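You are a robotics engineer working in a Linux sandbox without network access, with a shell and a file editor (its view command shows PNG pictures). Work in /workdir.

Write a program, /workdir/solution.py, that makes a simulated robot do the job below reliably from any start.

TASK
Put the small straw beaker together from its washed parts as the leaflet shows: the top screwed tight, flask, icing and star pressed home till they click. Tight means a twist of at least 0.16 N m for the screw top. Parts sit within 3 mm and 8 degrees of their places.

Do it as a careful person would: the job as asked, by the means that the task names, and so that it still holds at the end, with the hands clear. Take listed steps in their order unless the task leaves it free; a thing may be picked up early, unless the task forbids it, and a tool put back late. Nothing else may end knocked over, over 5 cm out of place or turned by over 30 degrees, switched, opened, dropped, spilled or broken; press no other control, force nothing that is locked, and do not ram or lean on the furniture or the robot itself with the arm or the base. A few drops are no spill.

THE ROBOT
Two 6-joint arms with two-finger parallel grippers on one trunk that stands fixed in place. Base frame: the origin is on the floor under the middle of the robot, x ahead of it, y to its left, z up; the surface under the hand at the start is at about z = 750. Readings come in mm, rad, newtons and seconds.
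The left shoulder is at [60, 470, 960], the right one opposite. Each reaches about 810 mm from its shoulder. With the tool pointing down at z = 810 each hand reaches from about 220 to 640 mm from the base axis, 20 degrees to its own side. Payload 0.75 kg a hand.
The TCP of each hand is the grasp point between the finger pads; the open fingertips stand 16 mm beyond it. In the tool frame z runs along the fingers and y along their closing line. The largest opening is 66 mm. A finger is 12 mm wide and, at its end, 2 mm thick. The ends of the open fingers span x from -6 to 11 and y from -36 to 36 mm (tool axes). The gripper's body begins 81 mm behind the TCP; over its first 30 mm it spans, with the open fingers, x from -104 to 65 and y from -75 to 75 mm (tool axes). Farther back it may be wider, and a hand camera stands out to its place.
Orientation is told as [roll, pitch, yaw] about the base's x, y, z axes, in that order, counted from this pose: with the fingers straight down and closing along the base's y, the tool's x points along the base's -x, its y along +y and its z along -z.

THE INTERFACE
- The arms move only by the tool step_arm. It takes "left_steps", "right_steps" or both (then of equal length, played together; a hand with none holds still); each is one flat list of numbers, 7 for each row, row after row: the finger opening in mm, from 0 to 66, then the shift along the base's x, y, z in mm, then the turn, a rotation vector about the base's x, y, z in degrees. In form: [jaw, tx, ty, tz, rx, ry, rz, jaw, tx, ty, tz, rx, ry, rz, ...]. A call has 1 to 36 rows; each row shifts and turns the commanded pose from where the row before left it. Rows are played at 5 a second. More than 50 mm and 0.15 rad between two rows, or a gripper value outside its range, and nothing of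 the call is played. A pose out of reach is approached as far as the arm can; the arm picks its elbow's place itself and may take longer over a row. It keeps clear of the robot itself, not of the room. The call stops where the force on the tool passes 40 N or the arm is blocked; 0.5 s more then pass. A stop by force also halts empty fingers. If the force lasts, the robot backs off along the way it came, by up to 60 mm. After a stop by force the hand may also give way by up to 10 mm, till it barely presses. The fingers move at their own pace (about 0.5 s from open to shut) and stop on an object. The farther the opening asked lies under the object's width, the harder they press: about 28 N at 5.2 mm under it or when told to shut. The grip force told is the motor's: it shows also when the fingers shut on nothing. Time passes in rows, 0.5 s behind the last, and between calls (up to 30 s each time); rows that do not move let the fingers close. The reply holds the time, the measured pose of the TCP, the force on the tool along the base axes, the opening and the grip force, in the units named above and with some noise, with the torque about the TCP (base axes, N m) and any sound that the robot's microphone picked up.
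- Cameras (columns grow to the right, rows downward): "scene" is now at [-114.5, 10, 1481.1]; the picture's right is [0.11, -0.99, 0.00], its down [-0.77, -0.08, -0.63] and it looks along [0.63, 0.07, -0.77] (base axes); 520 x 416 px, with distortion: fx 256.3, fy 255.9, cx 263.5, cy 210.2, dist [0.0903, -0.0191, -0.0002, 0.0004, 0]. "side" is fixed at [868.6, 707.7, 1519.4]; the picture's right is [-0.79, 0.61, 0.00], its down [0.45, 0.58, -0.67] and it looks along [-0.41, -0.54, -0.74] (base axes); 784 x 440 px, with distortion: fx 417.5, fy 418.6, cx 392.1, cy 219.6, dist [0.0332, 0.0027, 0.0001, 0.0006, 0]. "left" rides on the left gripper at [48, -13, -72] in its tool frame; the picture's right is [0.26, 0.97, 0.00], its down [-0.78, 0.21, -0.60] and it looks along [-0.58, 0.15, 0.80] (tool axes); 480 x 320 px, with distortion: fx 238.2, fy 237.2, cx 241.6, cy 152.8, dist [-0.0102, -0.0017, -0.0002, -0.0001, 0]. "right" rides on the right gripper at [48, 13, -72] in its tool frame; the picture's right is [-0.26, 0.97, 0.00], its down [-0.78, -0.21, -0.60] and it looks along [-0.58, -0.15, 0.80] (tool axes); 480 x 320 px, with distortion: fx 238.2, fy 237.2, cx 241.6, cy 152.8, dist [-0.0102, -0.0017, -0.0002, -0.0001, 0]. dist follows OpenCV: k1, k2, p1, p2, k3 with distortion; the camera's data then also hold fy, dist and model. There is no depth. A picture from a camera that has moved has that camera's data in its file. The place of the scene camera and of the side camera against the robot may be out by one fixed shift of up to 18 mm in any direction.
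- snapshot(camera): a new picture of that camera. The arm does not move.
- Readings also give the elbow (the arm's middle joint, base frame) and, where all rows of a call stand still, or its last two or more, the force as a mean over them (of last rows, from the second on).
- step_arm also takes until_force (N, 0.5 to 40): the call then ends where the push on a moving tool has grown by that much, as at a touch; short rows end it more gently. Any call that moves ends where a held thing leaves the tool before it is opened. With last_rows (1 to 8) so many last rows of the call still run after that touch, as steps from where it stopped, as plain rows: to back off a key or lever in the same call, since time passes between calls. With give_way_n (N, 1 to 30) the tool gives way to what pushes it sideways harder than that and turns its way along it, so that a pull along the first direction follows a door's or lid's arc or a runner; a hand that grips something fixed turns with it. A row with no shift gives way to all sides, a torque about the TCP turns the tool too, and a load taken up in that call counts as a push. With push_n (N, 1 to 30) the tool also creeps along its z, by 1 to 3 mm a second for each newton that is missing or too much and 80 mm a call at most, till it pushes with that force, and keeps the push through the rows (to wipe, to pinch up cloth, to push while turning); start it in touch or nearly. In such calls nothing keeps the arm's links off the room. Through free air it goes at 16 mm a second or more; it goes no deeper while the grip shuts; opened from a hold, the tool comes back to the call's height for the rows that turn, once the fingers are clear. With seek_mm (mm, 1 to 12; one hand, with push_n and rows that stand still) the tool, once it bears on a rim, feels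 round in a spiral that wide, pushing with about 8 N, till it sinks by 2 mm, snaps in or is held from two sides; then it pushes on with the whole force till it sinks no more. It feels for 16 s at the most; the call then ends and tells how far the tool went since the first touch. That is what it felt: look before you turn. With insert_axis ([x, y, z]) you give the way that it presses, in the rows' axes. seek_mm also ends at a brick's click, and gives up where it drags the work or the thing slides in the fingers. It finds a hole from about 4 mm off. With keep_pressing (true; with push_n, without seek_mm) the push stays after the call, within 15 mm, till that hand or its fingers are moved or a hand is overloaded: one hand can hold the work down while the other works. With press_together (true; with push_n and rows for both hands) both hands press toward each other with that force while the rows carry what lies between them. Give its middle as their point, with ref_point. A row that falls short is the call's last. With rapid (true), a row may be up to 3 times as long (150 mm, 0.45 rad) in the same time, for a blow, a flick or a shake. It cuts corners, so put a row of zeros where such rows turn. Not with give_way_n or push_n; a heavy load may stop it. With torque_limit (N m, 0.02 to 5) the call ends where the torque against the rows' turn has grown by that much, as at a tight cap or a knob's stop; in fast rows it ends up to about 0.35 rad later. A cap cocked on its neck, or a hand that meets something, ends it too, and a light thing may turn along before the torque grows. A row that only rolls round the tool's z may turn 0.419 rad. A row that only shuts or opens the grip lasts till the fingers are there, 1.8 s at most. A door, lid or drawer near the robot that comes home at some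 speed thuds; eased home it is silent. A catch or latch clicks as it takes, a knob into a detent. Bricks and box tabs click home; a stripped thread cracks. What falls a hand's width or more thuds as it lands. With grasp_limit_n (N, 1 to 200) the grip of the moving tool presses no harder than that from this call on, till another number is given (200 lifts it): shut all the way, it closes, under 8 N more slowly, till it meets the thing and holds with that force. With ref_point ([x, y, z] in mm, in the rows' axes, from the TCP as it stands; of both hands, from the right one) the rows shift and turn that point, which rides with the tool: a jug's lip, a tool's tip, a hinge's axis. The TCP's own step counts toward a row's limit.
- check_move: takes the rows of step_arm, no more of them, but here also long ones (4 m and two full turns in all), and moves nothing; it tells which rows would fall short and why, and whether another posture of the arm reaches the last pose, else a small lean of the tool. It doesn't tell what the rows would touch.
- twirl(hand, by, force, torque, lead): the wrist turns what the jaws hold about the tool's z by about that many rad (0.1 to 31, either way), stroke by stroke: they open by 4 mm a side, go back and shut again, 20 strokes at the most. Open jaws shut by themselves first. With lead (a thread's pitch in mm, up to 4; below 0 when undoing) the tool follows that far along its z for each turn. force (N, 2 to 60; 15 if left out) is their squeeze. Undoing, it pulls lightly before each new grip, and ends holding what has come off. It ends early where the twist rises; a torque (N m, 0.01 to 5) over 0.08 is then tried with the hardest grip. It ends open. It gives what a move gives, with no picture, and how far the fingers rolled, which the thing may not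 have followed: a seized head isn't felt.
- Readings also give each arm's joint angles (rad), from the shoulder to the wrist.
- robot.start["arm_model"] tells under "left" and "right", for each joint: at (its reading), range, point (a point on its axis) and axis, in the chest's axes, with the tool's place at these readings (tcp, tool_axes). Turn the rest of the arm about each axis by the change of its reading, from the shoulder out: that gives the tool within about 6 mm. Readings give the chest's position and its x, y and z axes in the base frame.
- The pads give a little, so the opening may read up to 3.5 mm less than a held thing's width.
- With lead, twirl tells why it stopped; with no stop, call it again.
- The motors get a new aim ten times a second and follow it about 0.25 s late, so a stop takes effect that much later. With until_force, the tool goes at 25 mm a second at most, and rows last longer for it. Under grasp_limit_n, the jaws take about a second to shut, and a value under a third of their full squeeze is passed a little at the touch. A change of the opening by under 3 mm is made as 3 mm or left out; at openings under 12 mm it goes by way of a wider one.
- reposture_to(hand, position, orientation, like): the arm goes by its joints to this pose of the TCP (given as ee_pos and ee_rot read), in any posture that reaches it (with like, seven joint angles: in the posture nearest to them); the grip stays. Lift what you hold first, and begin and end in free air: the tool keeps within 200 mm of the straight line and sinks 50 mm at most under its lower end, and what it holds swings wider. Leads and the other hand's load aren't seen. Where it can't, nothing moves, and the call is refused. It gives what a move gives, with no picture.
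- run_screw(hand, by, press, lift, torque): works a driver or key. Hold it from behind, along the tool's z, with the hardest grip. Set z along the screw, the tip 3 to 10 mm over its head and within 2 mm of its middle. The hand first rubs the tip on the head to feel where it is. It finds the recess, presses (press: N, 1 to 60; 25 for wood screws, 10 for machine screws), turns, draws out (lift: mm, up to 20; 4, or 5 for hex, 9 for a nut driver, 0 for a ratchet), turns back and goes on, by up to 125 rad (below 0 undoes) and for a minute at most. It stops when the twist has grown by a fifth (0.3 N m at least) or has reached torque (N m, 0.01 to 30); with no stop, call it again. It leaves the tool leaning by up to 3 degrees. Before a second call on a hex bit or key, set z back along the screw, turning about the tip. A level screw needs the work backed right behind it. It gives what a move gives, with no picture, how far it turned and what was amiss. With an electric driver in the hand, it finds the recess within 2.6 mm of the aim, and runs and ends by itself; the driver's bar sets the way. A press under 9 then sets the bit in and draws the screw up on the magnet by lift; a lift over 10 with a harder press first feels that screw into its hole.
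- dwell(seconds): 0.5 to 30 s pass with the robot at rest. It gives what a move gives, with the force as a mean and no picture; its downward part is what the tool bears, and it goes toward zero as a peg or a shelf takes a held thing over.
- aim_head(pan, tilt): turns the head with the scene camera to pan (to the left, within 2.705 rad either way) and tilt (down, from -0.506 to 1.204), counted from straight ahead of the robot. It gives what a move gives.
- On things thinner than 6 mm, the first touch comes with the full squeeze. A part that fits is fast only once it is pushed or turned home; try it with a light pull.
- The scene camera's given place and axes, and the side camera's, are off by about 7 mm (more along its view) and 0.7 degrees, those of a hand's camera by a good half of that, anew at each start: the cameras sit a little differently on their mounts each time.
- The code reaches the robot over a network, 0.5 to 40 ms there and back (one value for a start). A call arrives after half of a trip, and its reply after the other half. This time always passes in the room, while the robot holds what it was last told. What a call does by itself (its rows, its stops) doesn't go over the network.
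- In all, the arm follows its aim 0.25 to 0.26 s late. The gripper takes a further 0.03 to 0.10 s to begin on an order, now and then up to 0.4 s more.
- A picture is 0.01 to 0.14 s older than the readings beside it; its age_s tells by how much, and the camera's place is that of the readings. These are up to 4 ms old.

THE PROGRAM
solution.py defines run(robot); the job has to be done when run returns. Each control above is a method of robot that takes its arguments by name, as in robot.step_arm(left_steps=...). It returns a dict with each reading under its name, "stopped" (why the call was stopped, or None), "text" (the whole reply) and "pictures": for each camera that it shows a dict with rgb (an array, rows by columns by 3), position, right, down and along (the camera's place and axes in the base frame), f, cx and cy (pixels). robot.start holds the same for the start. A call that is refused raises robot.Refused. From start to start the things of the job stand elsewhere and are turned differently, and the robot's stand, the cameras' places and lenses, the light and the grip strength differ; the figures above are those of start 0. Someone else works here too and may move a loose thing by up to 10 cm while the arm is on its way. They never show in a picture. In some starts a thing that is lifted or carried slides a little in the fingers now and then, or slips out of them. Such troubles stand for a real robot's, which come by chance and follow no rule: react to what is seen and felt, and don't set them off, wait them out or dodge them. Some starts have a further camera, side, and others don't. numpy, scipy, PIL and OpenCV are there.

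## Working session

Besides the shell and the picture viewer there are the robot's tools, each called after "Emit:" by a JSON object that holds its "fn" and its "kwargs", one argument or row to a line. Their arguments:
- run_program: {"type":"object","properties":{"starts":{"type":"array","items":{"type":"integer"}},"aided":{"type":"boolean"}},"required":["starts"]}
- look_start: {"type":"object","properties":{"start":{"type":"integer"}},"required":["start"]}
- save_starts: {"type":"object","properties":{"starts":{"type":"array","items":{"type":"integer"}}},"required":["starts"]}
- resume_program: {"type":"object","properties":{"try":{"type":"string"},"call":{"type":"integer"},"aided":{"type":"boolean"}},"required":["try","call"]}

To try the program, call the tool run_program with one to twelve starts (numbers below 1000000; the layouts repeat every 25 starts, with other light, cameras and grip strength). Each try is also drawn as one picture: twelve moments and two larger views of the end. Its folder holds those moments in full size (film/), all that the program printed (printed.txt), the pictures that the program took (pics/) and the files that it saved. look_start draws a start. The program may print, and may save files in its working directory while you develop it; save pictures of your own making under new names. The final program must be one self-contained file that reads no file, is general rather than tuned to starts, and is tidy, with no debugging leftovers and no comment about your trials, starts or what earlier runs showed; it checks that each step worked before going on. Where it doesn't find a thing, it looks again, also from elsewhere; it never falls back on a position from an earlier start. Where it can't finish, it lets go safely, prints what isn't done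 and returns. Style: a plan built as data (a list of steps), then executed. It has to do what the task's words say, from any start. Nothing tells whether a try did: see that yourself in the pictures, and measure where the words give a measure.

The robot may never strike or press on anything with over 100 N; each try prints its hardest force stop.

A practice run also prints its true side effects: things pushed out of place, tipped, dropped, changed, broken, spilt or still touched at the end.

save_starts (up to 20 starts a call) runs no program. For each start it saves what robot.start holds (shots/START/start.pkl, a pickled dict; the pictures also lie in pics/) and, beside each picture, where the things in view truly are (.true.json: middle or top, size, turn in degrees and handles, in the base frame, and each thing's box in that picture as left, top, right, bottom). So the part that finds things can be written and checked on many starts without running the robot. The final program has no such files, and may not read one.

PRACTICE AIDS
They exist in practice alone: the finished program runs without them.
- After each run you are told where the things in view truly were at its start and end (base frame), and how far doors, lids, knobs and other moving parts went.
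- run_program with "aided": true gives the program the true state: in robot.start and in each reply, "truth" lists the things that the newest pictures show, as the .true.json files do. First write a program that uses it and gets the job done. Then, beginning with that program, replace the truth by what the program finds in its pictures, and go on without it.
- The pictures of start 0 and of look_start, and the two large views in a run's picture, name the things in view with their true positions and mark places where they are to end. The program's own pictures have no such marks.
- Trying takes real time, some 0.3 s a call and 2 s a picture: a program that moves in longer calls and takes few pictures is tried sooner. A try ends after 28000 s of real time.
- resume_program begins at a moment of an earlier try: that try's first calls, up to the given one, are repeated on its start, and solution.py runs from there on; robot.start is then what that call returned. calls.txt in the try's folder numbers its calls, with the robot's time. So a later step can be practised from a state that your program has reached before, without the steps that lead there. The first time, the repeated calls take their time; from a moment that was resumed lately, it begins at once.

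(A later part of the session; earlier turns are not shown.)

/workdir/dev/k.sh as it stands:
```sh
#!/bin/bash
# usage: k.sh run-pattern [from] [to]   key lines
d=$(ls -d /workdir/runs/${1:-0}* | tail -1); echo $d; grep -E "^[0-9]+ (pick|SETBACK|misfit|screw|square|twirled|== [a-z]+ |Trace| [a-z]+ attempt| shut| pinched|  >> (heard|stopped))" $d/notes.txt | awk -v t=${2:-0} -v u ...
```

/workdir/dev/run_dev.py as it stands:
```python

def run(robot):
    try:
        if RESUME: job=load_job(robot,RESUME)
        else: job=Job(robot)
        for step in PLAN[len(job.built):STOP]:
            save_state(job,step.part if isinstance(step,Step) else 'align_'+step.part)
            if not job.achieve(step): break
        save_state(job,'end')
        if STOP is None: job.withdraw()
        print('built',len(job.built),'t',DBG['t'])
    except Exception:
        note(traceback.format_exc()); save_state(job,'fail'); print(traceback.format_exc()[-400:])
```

Emit:
{"fn": "run_program", "kwargs": {
  "starts": [404,241,431,432,433,434,435,436,437,438,440,442],
  "aided": true
}}

```text
start 404: the program ran to its end; ended at 1363 s after 1223 calls; force stops 0; side effects: none; picture: runs/063_start404/film.png
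truly, at the start (base frame, mm): striped boot middle [416.0, 204.0, 767.0], turned -57.0 degrees; grip band middle [271.0, 310.0, 766.0], turned -5.0 degrees; handle collar middle [620.0, -186.0, 782.0], turned 87.0 degrees; fruit sieve middle [399.0, 396.0, 801.0], turned 165.0 degrees; seal ring middle [392.0, -51.0, 774.0], turned -91.0 degrees; straw middle [474.0, -242.0, 828.0], turned -91.0 degrees; carrying loop middle [390.0, -145.0, 774.0], turned -91.0 degrees; small flask middle [320.0, 563.0, 776.0], turned 79.0 degrees; screw top middle [308.0, 133.0, 770.0], turned 26.0 degrees; icing dome middle [454.0, 482.0, 759.0], turned 176.0 degrees; small star cap middle [432.0, 65.0, 757.0], turned -24.0 degrees; drying board middle [430.0, -147.0, 791.0], turned -91.0 degrees; leaflet middle [686.0, 237.0, 883.0], turned -88.0 degrees
truly, at the end (base frame, mm): striped boot middle [292.0, 16.0, 767.0], turned -59.0 degrees; grip band middle [293.0, 16.0, 801.0], turned 29.0 degrees; handle collar middle [292.0, 16.0, 837.0], turned 3.0 degrees; fruit sieve middle [292.0, 16.0, 845.0], turned 109.0 degrees; seal ring middle [292.0, 16.0, 894.0], turned -102.0 degrees; straw middle [292.0, 16.0, 875.0], turned -59.0 degrees; carrying loop middle [267.0, 13.0, 902.0], turned -174.0 degrees; small flask middle [292.0, 16.0, 822.0], turned 49.0 degrees; screw top middle [292.0, 16.0, 892.0], turned -85.0 degrees; icing dome middle [292.0, 16.0, 914.0], turned 116.0 degrees; small star cap middle [292.0, 16.0, 953.0], turned 5.0 degrees; drying board middle [428.0, -146.0, 791.0], turned -90.0 degrees
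collar: the fingers missed
loop: the right arm was stopped: stopped in row 4 (right hand): the held thing left the tool; the commanded pose is now the measured one
built 11 t 1362.8

start 241: the program ran to its end; ended at 1560 s after 1372 calls; force stops 0; side effects: none; picture: runs/063_start241/film.png
truly, at the start (base frame, mm): striped boot middle [571.0, 98.0, 767.0], turned 156.0 degrees; grip band middle [396.0, 218.0, 766.0], turned 124.0 degrees; handle collar middle [365.0, 32.0, 782.0], turned 13.0 degrees; fruit sieve middle [508.0, 468.0, 801.0], turned -92.0 degrees; seal ring middle [424.0, -37.0, 774.0], turned -86.0 degrees; straw middle [521.0, -221.0, 828.0], turned -86.0 degrees; carrying loop middle [430.0, -131.0, 774.0], turned -86.0 degrees; small flask middle [538.0, 259.0, 776.0], turned -20.0 degrees; screw top middle [473.0, 371.0, 770.0], turned -11.0 degrees; icing dome middle [364.0, 382.0, 759.0], turned 135.0 degrees; small star cap middle [509.0, -331.0, 757.0], turned 45.0 degrees; drying board middle [470.0, -129.0, 791.0], turned -86.0 degrees
truly, at the end (base frame, mm): striped boot middle [306.0, -82.0, 767.0], turned 87.0 degrees; grip band middle [306.0, -82.0, 801.0], turned -152.0 degrees; handle collar middle [306.0, -82.0, 837.0], turned -179.0 degrees; fruit sieve middle [306.0, -82.0, 845.0], turned -84.0 degrees; seal ring middle [307.0, -82.0, 894.0], turned -76.0 degrees; straw middle [307.0, -82.0, 875.0], turned -64.0 degrees; carrying loop middle [282.0, -83.0, 903.0], turned -180.0 degrees; small flask middle [306.0, -82.0, 822.0], turned -70.0 degrees; screw top middle [306.0, -82.0, 893.0], turned -20.0 degrees; icing dome middle [306.0, -82.0, 915.0], turned -176.0 degrees; small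 star cap middle [306.0, -82.0, 953.0], turned -179.0 degrees
flask: the left arm was stopped: stopped in row 1 (left hand): the arm was blocked (hand on the other arm); the commanded pose is now the measured one
band: the fingers missed
built 11 t 1560.1

start 431: the program ran to its end; ended at 1402 s after 1242 calls; force stops 0; side effects: none; picture: runs/063_start431/film.png
truly, at the start (base frame, mm): striped boot middle [339.0, 48.0, 767.0], turned -44.0 degrees; grip band middle [530.0, 342.0, 766.0], turned 63.0 degrees; handle collar middle [433.0, -223.0, 782.0], turned -92.0 degrees; fruit sieve middle [682.0, 515.0, 801.0], turned 5.0 degrees; seal ring middle [510.0, -45.0, 774.0], turned -90.0 degrees; straw middle [595.0, -235.0, 828.0], turned -90.0 degrees; carrying loop middle [510.0, -139.0, 774.0], turned -90.0 degrees; small flask middle [554.0, 69.0, 776.0], turned 163.0 degrees; screw top middle [459.0, 239.0, 770.0], turned -102.0 degrees; icing dome middle [438.0, 446.0, 759.0], turned -104.0 degrees; small star cap middle [686.0, -168.0, 757.0], turned 22.0 degrees; drying board middle [550.0, -140.0, 791.0], turned -90.0 degrees; leaflet middle [778.0, 205.0, 883.0], turned -85.0 degrees
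truly, at the end (base frame, mm): striped boot middle [290.0, -6.0, 767.0], turned -43.0 degrees; grip band middle [290.0, -6.0, 801.0], turned 31.0 degrees; handle collar middle [290.0, -6.0, 837.0], turned 177.0 degrees; fruit sieve middle [291.0, -6.0, 845.0], turned -64.0 degrees; seal ring middle [291.0, -5.0, 894.0], turned -78.0 degrees; straw middle [290.0, -6.0, 876.0], turned -58.0 degrees; carrying loop middle [267.0, -4.0, 903.0], turned 176.0 degrees; small flask middle [290.0, -6.0, 822.0], turned 57.0 degrees; screw top middle [290.0, -6.0, 893.0], turned -137.0 degrees; icing dome middle [290.0, -6.0, 915.0], turned 141.0 degrees; small star cap middle [290.0, -6.0, 953.0], turned 175.0 degrees
built 11 t 1402.0

start 432: the program ran to its end; ended at 1331 s after 1172 calls; force stops 0; side effects: none; picture: runs/063_start432/film.png
truly, at the start (base frame, mm): striped boot middle [628.0, 429.0, 767.0], turned 60.0 degrees; grip band middle [509.0, 353.0, 766.0], turned 103.0 degrees; handle collar middle [613.0, -332.0, 782.0], turned -164.0 degrees; fruit sieve middle [563.0, 592.0, 801.0], turned 83.0 degrees; seal ring middle [477.0, -12.0, 774.0], turned -96.0 degrees; straw middle [542.0, -210.0, 828.0], turned -96.0 degrees; carrying loop middle [467.0, -106.0, 774.0], turned -96.0 degrees; small flask middle [576.0, 200.0, 776.0], turned -98.0 degrees; screw top middle [479.0, 167.0, 770.0], turned -29.0 degrees; icing dome middle [282.0, 216.0, 759.0], turned -171.0 degrees; small star cap middle [513.0, -109.0, 765.0], turned 79.0 degrees; drying board middle [507.0, -111.0, 791.0], turned -96.0 degrees
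truly, at the end (base frame, mm): striped boot middle [302.0, -1.0, 767.0], turned 4.0 degrees; grip band middle [302.0, -1.0, 801.0], turned 72.0 degrees; handle collar middle [302.0, -1.0, 837.0], turned 174.0 degrees; fruit sieve middle [302.0, -1.0, 845.0], turned 6.0 degrees; seal ring middle [302.0, -1.0, 894.0], turned -75.0 degrees; straw middle [302.0, -1.0, 876.0], turned -75.0 degrees; carrying loop middle [278.0, 2.0, 903.0], turned 174.0 degrees; small flask middle [302.0, -1.0, 822.0], turned 51.0 degrees; screw top middle [302.0, -1.0, 893.0], turned -49.0 degrees; icing dome middle [302.0, -1.0, 915.0], turned 66.0 degrees; small star cap middle [302.0, -1.0, 953.0], turned 174.0 degrees
built 11 t 1330.8

start 433: the program ran to its end; ended at 1247 s after 1154 calls; force stops 0; side effects: none; picture: runs/063_start433/film.png
truly, at the start (base frame, mm): striped boot middle [511.0, 182.0, 767.0], turned 13.0 degrees; grip band middle [400.0, 305.0, 766.0], turned -180.0 degrees; handle collar middle [456.0, -213.0, 782.0], turned 0.0 degrees; fruit sieve middle [504.0, 299.0, 801.0], turned 12.0 degrees; seal ring middle [461.0, 61.0, 774.0], turned -89.0 degrees; straw middle [549.0, -127.0, 828.0], turned -89.0 degrees; carrying loop middle [463.0, -33.0, 774.0], turned -89.0 degrees; small flask middle [346.0, 584.0, 776.0], turned -43.0 degrees; screw top middle [508.0, 464.0, 770.0], turned -27.0 degrees; icing dome middle [555.0, 630.0, 759.0], turned 73.0 degrees; small star cap middle [348.0, 9.0, 757.0], turned 13.0 degrees; drying board middle [503.0, -33.0, 791.0], turned -89.0 degrees; leaflet middle [728.0, 261.0, 883.0], turned -88.0 degrees
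truly, at the end (base frame, mm): striped boot middle [297.0, -82.0, 767.0], turned -10.0 degrees; grip band middle [297.0, -82.0, 801.0], turned -135.0 degrees; handle collar middle [297.0, -83.0, 837.0], turned 1.0 degrees; fruit sieve middle [297.0, -82.0, 845.0], turned -84.0 degrees; seal ring middle [296.0, -82.0, 894.0], turned -80.0 degrees; straw middle [297.0, -82.0, 875.0], turned -68.0 degrees; carrying loop middle [273.0, -82.0, 903.0], turned 180.0 degrees; small flask middle [297.0, -82.0, 822.0], turned 76.0 degrees; screw top middle [297.0, -82.0, 893.0], turned -170.0 degrees; icing dome middle [297.0, -82.0, 915.0], turned -14.0 degrees; small star cap middle [297.0, -82.0, 953.0], turned 1.0 degrees
built 11 t 1247.4

start 434: the program ran to its end; ended at 1263 s after 1149 calls; force stops 0; side effects: none; picture: runs/063_start434/film.png
truly, at the start (base frame, mm): striped boot middle [538.0, 272.0, 767.0], turned -27.0 degrees; grip band middle [375.0, 195.0, 766.0], turned 146.0 degrees; handle collar middle [426.0, -120.0, 782.0], turned 103.0 degrees; fruit sieve middle [406.0, 327.0, 801.0], turned -154.0 degrees; seal ring middle [520.0, -99.0, 774.0], turned -82.0 degrees; straw middle [631.0, -275.0, 828.0], turned -82.0 degrees; carrying loop middle [533.0, -192.0, 774.0], turned -82.0 degrees; small flask middle [412.0, 59.0, 776.0], turned -92.0 degrees; screw top middle [490.0, 581.0, 770.0], turned 0.0 degrees; icing dome middle [572.0, 502.0, 759.0], turned -126.0 degrees; small star cap middle [584.0, -317.0, 765.0], turned 84.0 degrees; drying board middle [573.0, -188.0, 791.0], turned -82.0 degrees; leaflet middle [759.0, 232.0, 883.0], turned -97.0 degrees
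truly, at the end (base frame, mm): striped boot middle [300.0, 4.0, 767.0], turned -60.0 degrees; grip band middle [299.0, 3.0, 801.0], turned -167.0 degrees; handle collar middle [300.0, 4.0, 837.0], turned -8.0 degrees; fruit sieve middle [300.0, 4.0, 845.0], turned 172.0 degrees; seal ring middle [299.0, 4.0, 894.0], turned -80.0 degrees; straw middle [300.0, 4.0, 876.0], turned -35.0 degrees; carrying loop middle [276.0, 8.0, 903.0], turned 173.0 degrees; small flask middle [300.0, 4.0, 822.0], turned -63.0 degrees; screw top middle [300.0, 4.0, 893.0], turned -83.0 degrees; icing dome middle [300.0, 4.0, 915.0], turned -95.0 degrees; small star cap middle [300.0, 4.0, 953.0], turned 174.0 degrees
built 11 t 1262.5

start 435: the program ran to its end; ended at 1410 s after 1080 calls; force stops 0; side effects: none; picture: runs/063_start435/film.png
truly, at the start (base frame, mm): striped boot middle [438.0, 216.0, 767.0], turned 163.0 degrees; grip band middle [387.0, 412.0, 766.0], turned 65.0 degrees; handle collar middle [690.0, -218.0, 782.0], turned 113.0 degrees; fruit sieve middle [562.0, 151.0, 801.0], turned -145.0 degrees; seal ring middle [510.0, -95.0, 774.0], turned -90.0 degrees; straw middle [595.0, -285.0, 828.0], turned -90.0 degrees; carrying loop middle [510.0, -189.0, 774.0], turned -90.0 degrees; small flask middle [540.0, 18.0, 776.0], turned 15.0 degrees; screw top middle [337.0, 119.0, 770.0], turned -162.0 degrees; icing dome middle [569.0, 407.0, 759.0], turned -169.0 degrees; small star cap middle [370.0, -76.0, 757.0], turned 97.0 degrees; drying board middle [550.0, -190.0, 791.0], turned -90.0 degrees
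truly, at the end (base frame, mm): striped boot middle [297.0, 17.0, 767.0], turned 159.0 degrees; grip band middle [297.0, 18.0, 801.0], turned 53.0 degrees; handle collar middle [297.0, 18.0, 837.0], turned -165.0 degrees; fruit sieve middle [296.0, 17.0, 845.0], turned -173.0 degrees; seal ring middle [296.0, 17.0, 894.0], turned -110.0 degrees; straw middle [543.0, -141.0, 770.0], turned 17.0 degrees; carrying loop middle [508.0, -189.0, 774.0], turned -89.0 degrees; small flask middle [297.0, 17.0, 822.0], turned -60.0 degrees; screw top middle [297.0, 17.0, 893.0], turned 97.0 degrees; icing dome middle [569.0, 407.0, 759.0], turned -169.0 degrees; small star cap middle [370.0, -76.0, 757.0], turned 97.0 degrees
flask: the right arm was stopped: stopped in row 8 (right hand): the held thing left the tool; the commanded pose is now the measured one
straw: the right arm was stopped: stopped in row 6 (right hand): the held thing left the tool; the commanded pose is now the measured one
straw: no hand can take the straw to its place
straw: no hand can take the straw to its place
straw: no hand can take the straw to its place
straw: no hand can take the straw to its place
straw: no hand can take the straw to its place
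straw: no hand can take the straw to its place
built 7 t 1410.0

start 436: the program ran to its end; ended at 1293 s after 1153 calls; force stops 0; side effects: none; picture: runs/063_start436/film.png
truly, at the start (base frame, mm): striped boot middle [430.0, 114.0, 767.0], turned 22.0 degrees; grip band middle [283.0, 301.0, 766.0], turned -19.0 degrees; handle collar middle [336.0, -18.0, 782.0], turned 36.0 degrees; fruit sieve middle [693.0, 484.0, 801.0], turned -149.0 degrees; seal ring middle [441.0, -13.0, 774.0], turned -104.0 degrees; straw middle [478.0, -217.0, 828.0], turned -104.0 degrees; carrying loop middle [419.0, -104.0, 774.0], turned -104.0 degrees; small flask middle [592.0, 257.0, 776.0], turned 24.0 degrees; screw top middle [527.0, 442.0, 770.0], turned -139.0 degrees; icing dome middle [397.0, 327.0, 759.0], turned -132.0 degrees; small star cap middle [701.0, -221.0, 757.0], turned -30.0 degrees; drying board middle [457.0, -114.0, 791.0], turned -104.0 degrees
truly, at the end (base frame, mm): striped boot middle [300.0, 75.0, 767.0], turned -14.0 degrees; grip band middle [300.0, 74.0, 801.0], turned -7.0 degrees; handle collar middle [300.0, 76.0, 837.0], turned -60.0 degrees; fruit sieve middle [301.0, 74.0, 845.0], turned 156.0 degrees; seal ring middle [300.0, 75.0, 894.0], turned -84.0 degrees; straw middle [301.0, 74.0, 875.0], turned -115.0 degrees; carrying loop middle [301.0, -30.0, 752.0], turned 179.0 degrees; small flask middle [300.0, 75.0, 822.0], turned -138.0 degrees; screw top middle [300.0, 75.0, 893.0], turned 160.0 degrees; icing dome middle [397.0, 327.0, 759.0], turned -132.0 degrees; small star cap middle [701.0, -221.0, 757.0], turned -30.0 degrees
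loop: the fingers missed
loop: the fingers missed
loop: the fingers missed
loop: no hand can take the loop to its place
loop: the fingers missed
loop: no hand can take the loop to its place
loop: the fingers missed
built 8 t 1293.2

start 437: the program ran to its end; ended at 1703 s after 1436 calls; force stops 0; side effects: none; picture: runs/063_start437/film.png
truly, at the start (base frame, mm): striped boot middle [444.0, 330.0, 767.0], turned 147.0 degrees; grip band middle [372.0, 208.0, 766.0], turned -107.0 degrees; handle collar middle [578.0, -312.0, 782.0], turned 148.0 degrees; fruit sieve middle [406.0, 464.0, 801.0], turned 13.0 degrees; seal ring middle [349.0, -169.0, 774.0], turned -72.0 degrees; straw middle [490.0, -323.0, 828.0], turned -72.0 degrees; carrying loop middle [379.0, -258.0, 774.0], turned -72.0 degrees; small flask middle [521.0, 190.0, 776.0], turned -101.0 degrees; screw top middle [375.0, 23.0, 770.0], turned 158.0 degrees; icing dome middle [569.0, 390.0, 759.0], turned -164.0 degrees; small star cap middle [440.0, -365.0, 765.0], turned -76.0 degrees; drying board middle [417.0, -247.0, 791.0], turned -72.0 degrees; leaflet middle [702.0, 121.0, 883.0], turned -88.0 degrees
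truly, at the end (base frame, mm): striped boot middle [299.0, -77.0, 767.0], turned 139.0 degrees; grip band middle [299.0, -77.0, 801.0], turned -103.0 degrees; handle collar middle [298.0, -77.0, 837.0], turned 137.0 degrees; fruit sieve middle [298.0, -77.0, 845.0], turned -27.0 degrees; seal ring middle [298.0, -78.0, 894.0], turned -96.0 degrees; straw middle [299.0, -77.0, 876.0], turned -78.0 degrees; carrying loop middle [282.0, -61.0, 903.0], turned 135.0 degrees; small flask middle [299.0, -77.0, 822.0], turned 115.0 degrees; screw top middle [299.0, -77.0, 893.0], turned 109.0 degrees; icing dome middle [299.0, -77.0, 915.0], turned 149.0 degrees; small star cap middle [299.0, -77.0, 953.0], turned 129.0 degrees; drying board middle [413.0, -247.0, 791.0], turned -70.0 degrees
collar: the collar is out of line
collar: the collar is out of line
collar: the collar is out of line
collar: the collar is out of line
collar: the collar is out of line
collar: the collar is out of line
collar: the collar is out of line
built 11 t 1702.6

start 438: the program ran to its end; ended at 1646 s after 1420 calls; force stops 0; side effects: none; picture: runs/063_start438/film.png
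truly, at the start (base frame, mm): striped boot middle [529.0, 228.0, 767.0], turned 64.0 degrees; grip band middle [494.0, 407.0, 766.0], turned 165.0 degrees; handle collar middle [377.0, 62.0, 782.0], turned 49.0 degrees; fruit sieve middle [424.0, 210.0, 801.0], turned 76.0 degrees; seal ring middle [443.0, -84.0, 774.0], turned -93.0 degrees; straw middle [519.0, -277.0, 828.0], turned -93.0 degrees; carrying loop middle [438.0, -177.0, 774.0], turned -93.0 degrees; small flask middle [530.0, 51.0, 776.0], turned 3.0 degrees; screw top middle [307.0, 247.0, 770.0], turned -99.0 degrees; icing dome middle [670.0, 489.0, 759.0], turned -174.0 degrees; small star cap middle [681.0, -208.0, 757.0], turned 92.0 degrees; drying board middle [478.0, -180.0, 791.0], turned -93.0 degrees
truly, at the end (base frame, mm): striped boot middle [258.0, -80.0, 767.0], turned 42.0 degrees; grip band middle [258.0, -80.0, 801.0], turned 142.0 degrees; handle collar middle [258.0, -80.0, 837.0], turned 17.0 degrees; fruit sieve middle [258.0, -80.0, 845.0], turned 8.0 degrees; seal ring middle [259.0, -80.0, 894.0], turned -143.0 degrees; straw middle [258.0, -80.0, 876.0], turned -59.0 degrees; carrying loop middle [235.0, -86.0, 903.0], turned -165.0 degrees; small flask middle [258.0, -80.0, 822.0], turned 63.0 degrees; screw top middle [258.0, -80.0, 893.0], turned 130.0 degrees; icing dome middle [258.0, -80.0, 915.0], turned 121.0 degrees; small star cap middle [258.0, -80.0, 953.0], turned 15.0 degrees; drying board middle [475.0, -179.0, 791.0], turned -92.0 degrees
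sieve: the beaker has been moved
star: the left arm was stopped: stopped in row 9 (left hand): the held thing left the tool; the commanded pose is now the measured one
built 11 t 1645.6

start 440: the program ran to its end; ended at 1370 s after 1243 calls; force stops 0; side effects: none; picture: runs/063_start440/film.png
truly, at the start (base frame, mm): striped boot middle [480.0, 352.0, 767.0], turned 108.0 degrees; grip band middle [441.0, 524.0, 766.0], turned -12.0 degrees; handle collar middle [388.0, -121.0, 782.0], turned -66.0 degrees; fruit sieve middle [360.0, 113.0, 801.0], turned 123.0 degrees; seal ring middle [520.0, -30.0, 774.0], turned -91.0 degrees; straw middle [601.0, -222.0, 828.0], turned -91.0 degrees; carrying loop middle [518.0, -124.0, 774.0], turned -91.0 degrees; small flask middle [537.0, 223.0, 776.0], turned 83.0 degrees; screw top middle [436.0, 235.0, 770.0], turned 171.0 degrees; icing dome middle [343.0, 389.0, 759.0], turned -136.0 degrees; small star cap middle [538.0, 81.0, 757.0], turned -13.0 degrees; drying board middle [558.0, -126.0, 791.0], turned -91.0 degrees
truly, at the end (base frame, mm): striped boot middle [296.0, 1.0, 767.0], turned 94.0 degrees; grip band middle [296.0, 1.0, 801.0], turned -47.0 degrees; handle collar middle [296.0, 1.0, 837.0], turned 8.0 degrees; fruit sieve middle [296.0, 2.0, 845.0], turned 115.0 degrees; seal ring middle [296.0, 1.0, 894.0], turned -96.0 degrees; straw middle [296.0, 1.0, 876.0], turned -46.0 degrees; carrying loop middle [272.0, -3.0, 903.0], turned -172.0 degrees; small flask middle [296.0, 1.0, 822.0], turned 48.0 degrees; screw top middle [296.0, 1.0, 893.0], turned 127.0 degrees; icing dome middle [296.0, 1.0, 915.0], turned 156.0 degrees; small star cap middle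 [296.0, 1.0, 953.0], turned 8.0 degrees
built 11 t 1369.9

start 442: the program ran to its end; ended at 1432 s after 1268 calls; force stops 0; side effects: none; picture: runs/063_start442/film.png
truly, at the start (base frame, mm): striped boot middle [552.0, 202.0, 767.0], turned 77.0 degrees; grip band middle [439.0, 276.0, 766.0], turned -71.0 degrees; handle collar middle [333.0, -71.0, 782.0], turned -105.0 degrees; fruit sieve middle [538.0, 404.0, 801.0], turned -115.0 degrees; seal ring middle [450.0, -30.0, 774.0], turned -95.0 degrees; straw middle [517.0, -227.0, 828.0], turned -95.0 degrees; carrying loop middle [441.0, -123.0, 774.0], turned -95.0 degrees; small flask middle [373.0, 98.0, 776.0], turned 16.0 degrees; screw top middle [543.0, 99.0, 770.0], turned 70.0 degrees; icing dome middle [600.0, 539.0, 759.0], turned -25.0 degrees; small star cap middle [679.0, -253.0, 757.0], turned 171.0 degrees; drying board middle [481.0, -128.0, 791.0], turned -95.0 degrees
truly, at the end (base frame, mm): striped boot middle [298.0, -5.0, 767.0], turned 37.0 degrees; grip band middle [298.0, -5.0, 801.0], turned -61.0 degrees; handle collar middle [298.0, -4.0, 837.0], turned -157.0 degrees; fruit sieve middle [298.0, -4.0, 845.0], turned 179.0 degrees; seal ring middle [298.0, -5.0, 894.0], turned -129.0 degrees; straw middle [298.0, -5.0, 876.0], turned -58.0 degrees; carrying loop middle [277.0, -14.0, 903.0], turned -156.0 degrees; small flask middle [298.0, -5.0, 822.0], turned 52.0 degrees; screw top middle [298.0, -5.0, 893.0], turned 42.0 degrees; icing dome middle [298.0, -5.0, 915.0], turned -95.0 degrees; small star cap middle [298.0, -5.0, 953.0], turned -156.0 degrees
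built 11 t 1431.6
```

```bash
cd /workdir; cp -r src dev/bak/src_063; dev/k.sh 063_start436 700; dev/k.sh 063_start435 900; dev/k.sh 063_start437 1000;  dev/k.sh 063_start241 100 420
```

```text
/workdir/runs/063_start436
 | twirled False friction 0.02 w 53.7 miss -2.7 [ 0.5 -0.8 0. ] F [ 1.4 -2. 5.3] twists 20 -0 -1 6 5 -2 8 6 5 4 6 | twirled True friction 0.05 w 53.7 miss -1.9 [ 0.6 -0.3 0. ] F [-0.1 -1.9 3.6] twists 20 2 0 3 3 3 6 -2 2 3 2 - | twirled True friction 0.04 w 53.1 miss -0.1 [-0. 0.3 0. ] F [ 0.9 -1.6 5.9] twists 20 51 | misfit top [-0.2 0.7 0.7 0. ] support 0.87
888 == straw call 866 real 2371 | 888 pick straw right cost 1.4 lean 30 open 31 | shut 5.4 | straw attempt: 100.0 of 106.5 left; [-0.3 0.6 0. ] | hop attempt 0: 1.7 | misfit straw [-0.1 0.7 1.5 0. ] support 0.87
992 == loop call 975 real 2540 | 992 pick loop right cost 9.0 direct False lean 0 open 54 | shut 29.4 | 1046 pick loop left cost 4.4 lean 0 open 54 | shut 16.2
1072 SETBACK loop: the fingers missed | 1079 pick loop left cost 5.9 lean 0 open 54 | shut 16.2
1097 SETBACK loop: the fingers missed | 1105 pick loop left cost 7.2 lean 0 open 54 | shut 16.2
1119 SETBACK loop: the fingers missed
1128 SETBACK loop: no hand can take the loop to its place | 1179 pick loop left cost 5.2 lean 0 open 54 | shut 15.9
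1202 SETBACK loop: the fingers missed
1210 SETBACK loop: no hand can take the loop to its place | 1260 pick loop left cost 6.1 lean 0 open 54 | shut 15.9
1284 SETBACK loop: the fingers missed
1284 == end call 1151 real 2876
/workdir/runs/063_start435
 | twirled False friction 0.04 w 53.0 miss -3.8 [-1. -0.3 0. ] F [ 0.8 -0.5 6.5] twists 20 -0 6 6 3 -0 6 6 4 4 2  | twirled False friction 0.04 w 53.0 miss -5.4 [ 2. -0.5 0. ] F [1.6 0.3 0.5] twists 20 0 3 3 6 4 3 0 2 5 3 5 2  | twirled True friction 0.03 w 53.0 miss -1.7 [-0.7 -0.8 0. ] F [-0.7 -0.2 5.4] twists 20 4 4 10 4 2 7 1 4 6 7 3 | twirled True friction 0.02 w 53.8 miss -0.4 [ 0.2 -0.1 0. ] F [0.2 0.5 5.2] twists 20 49 | misfit top [0.8 1.8 0.8 0. ] support 0.86
1153 == straw call 1017 real 3100 | 1153 pick straw right cost 1.0 lean 20 open 31 | shut 5.9 | >> heard: thud | >> the held thing left the tool
1186 SETBACK straw: the right arm was stopped: the held thing left the tool
1194 SETBACK straw: no hand can take the straw to its place
1230 SETBACK straw: no hand can take the straw to its place
1266 SETBACK straw: no hand can take the straw to its place
1303 SETBACK straw: no hand can take the straw to its place
1339 SETBACK straw: no hand can take the straw to its place
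1376 SETBACK straw: no hand can take the straw to its place
1376 == end call 1078 real 3688
/workdir/runs/063_start437
 | hop attempt 0: 2.2 | misfit straw [0.4 0.9 0.5 0. ] support 0.91
1022 == loop call 955 real 2592 | 1022 pick loop right cost 0.8 lean 0 open 54 | shut 29.4 | loop attempt: 7.1 of 11.6 left; [-0.3 0.6 0. ] | hop attempt 0: 0.0 | misfit loop [0.6 0.4 1.1 0.5] support 0.94
1088 == icing call 1012 real 2663 | 1088 pick icing left cost 4.0 lean 20 open 66.0 | shut 50.2 | icing attempt: 21.0 of 25.0 left; [0.4 0. 0. ] | hop attempt 0: 2.2 | >> heard: snap | misfit icing [0.6 0.2 0.9 0. ] support 0.88
1175 == star call 1085 real 2791 | 1175 pick star right cost 9.2 lean -100 open 64 | shut 38.4 | star attempt: 16.4 of 20.0 left; [-0.5 -0.3 0. ] | hop attempt 0: 2.1 | >> heard: snap | misfit star [-1.7 0.4 0.7 15. ] support 0.89 | misfit line loop [7.8] collar -177.4/-177.0 loop 168.5/168.0 star 160.6/161.0 | 1270 pick swing loop right cost 1.2 lean -10 spin 345 at 2.1 48 | shut 27.8 | misfit line loop [2.9] collar -177.2/-177.0 loop 163.9/164.0 star 161.0/161.0 | misfit line collar [18.8 21.8] collar -177.2/-177.0 loop 164.0/164.0 star 161.0/161.0 | 1324 pick swing collar right cost 1.4 lean -20 spin 180 at -29 -61.6 | shut 7.7 | misfit line collar [4.6 7.4] collar 168.0/168.0 loop 163.4/164.0 star 160.6/160.0
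1366 SETBACK collar: the collar is out of line | misfit line collar [4.6 8. ] collar 167.9/168.0 loop 163.3/164.0 star 160.0/160.0 | 1378 pick swing collar right cost 1.3 lean -20 spin 180 at -29 -61.6 | shut 8.0 | misfit line collar [2.2 8. ] collar -17.4/163.0 loop 160.4/158.0 star 154.6/154.0
1419 SETBACK collar: the collar is out of line | misfit line collar [4.4 8.3] collar 162.5/163.0 loop 158.1/158.0 star 154.2/154.0 | 1432 pick swing collar right cost 1.3 lean -20 spin 180 at -29 -61.6 | shut 7.7 | misfit line collar [2.4 8. ] collar -23.3/157.0 loop 154.3/153.0 star 148.7/148.0
1474 SETBACK collar: the collar is out of line | misfit line collar [3.5 7.9] collar 156.6/157.0 loop 153.1/153.0 star 148.7/148.0 | 1486 pick swing collar right cost 1.3 lean -20 spin 180 at -29 -61.6 | shut 7.4 | misfit line collar [2.6 8.6] collar 152.2/152.0 loop 149.6/149.0 star 143.5/144.0
1528 SETBACK collar: the collar is out of line | misfit line collar [3.7 8.5] collar -27.9/152.0 loop 148.4/149.0 star 143.7/144.0 | 1541 pick swing collar right cost 1.3 lean -20 spin 0 at -29 61.6 | shut 7.4 | misfit line collar [2.5 8.5] collar -33.0/147.0 loop 144.5/144.0 star 138.5/138.0
1584 SETBACK collar: the collar is out of line | misfit line collar [3.6 8.7] collar 147.0/147.0 loop 143.4/144.0 star 138.3/138.0 | 1596 pick swing collar right cost 1.3 lean -20 spin 180 at -29 -61.6 | shut 7.4 | misfit line collar [1.7 8.3] collar -38.7/141.0 loop 139.6/139.0 star 133.0/133.0
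1639 SETBACK collar: the collar is out of line | misfit line collar [2.8 8.3] collar 141.3/141.0 loop 138.5/139.0 star 133.1/133.0 | 1651 pick swing collar right cost 1.3 lean -20 spin 180 at -29 -61.6 | shut 7.4 | misfit line collar [1.5 8. ] collar -43.0/137.0 loop 135.5/135.0 star 129.0/129.0
1693 SETBACK collar: the collar is out of line
1693 == end call 1434 real 3385
/workdir/runs/063_start241
 | shut 6.7 | misfit boot [-0.6 0. 0.6 0. ] support 0.50 | misfit boot [0.3 0. 0.1 0. ] closer look 0.82
156 == flask call 70 real 483 | 156 pick flask left cost 3.9 direct False lean 90 open 66.0 | shut 48.8 | 228 pick flask left cost 1.4 lean 20 open 66.0 | shut 50.9 | >> the arm was blocked (hand on the other arm)
292 SETBACK flask: the left arm was stopped: the arm was blocked (hand on the other arm) | flask attempt: 25.7 of 30.3 left; [1.2 0.7 0. ] | hop attempt 0: 15.8 | hop attempt 1: 16.6 | hop attempt 2: 11.6 | hop attempt 3: 6.9 | >> heard: snap | misfit flask [-4.1 0.6 0.2 0. ] support 0.66
402 == band call 282 real 1043 | 402 pick band left cost 1.2 lean 20 open 27 | shut 0.0
419 SETBACK band: the fingers missed
```

```bash
cd /workdir; ls; ls runs | tail -20; wc -l src/*.py; cat dev/build.py
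```

```text
dev
pics
runs
shots
solution.py
src
start0
view
061_start405
061_start414
061_start418
061_start420
061_start421
061_start422
061_start423
062_start404
063_start241
063_start404
063_start431
063_start432
063_start433
063_start434
063_start435
063_start436
063_start437
063_start438
063_start440
063_start442
   191 src/a_geom.py
   171 src/b_parts.py
   335 src/c_vision.py
   238 src/d_find.py
   378 src/e_motion.py
   130 src/f_grasp.py
   990 src/g_job.py
  2433 total
import sys,glob,re
src=''.join(open(f).read() for f in sorted(glob.glob('/workdir/src/*.py')))
if sys.argv[1:2]==['final']:
    src=''.join(l for l in src.splitlines(True) if '#dbg' not in l)
else:
    stop=sys.argv[1] if len(sys.argv)>1 else 'None'; res=repr('/workdir/runs/'+sys.argv[2]) if len(sys.argv)>2 and sys.argv[2]!='-' else 'None'
    src+=open('/workdir/dev/hooks.py').read()+f'STOP={stop}\nRESUME={res}\n'+open('/workdir/dev/run_dev.py').read()
    if len(sys.argv)>3: src+=open(sys.argv[3]).read()
open('/workdir/solution.py','w').write(src); compile(src,'s','exec'); print(len(src.splitlines()),'lines')
if len(sys.argv)>2 and sys.argv[2]!='-':
    import pickle; print('resume at call',pickle.load(open('/workdir/runs/'+sys.argv[2],'rb')).get('calls'))
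```

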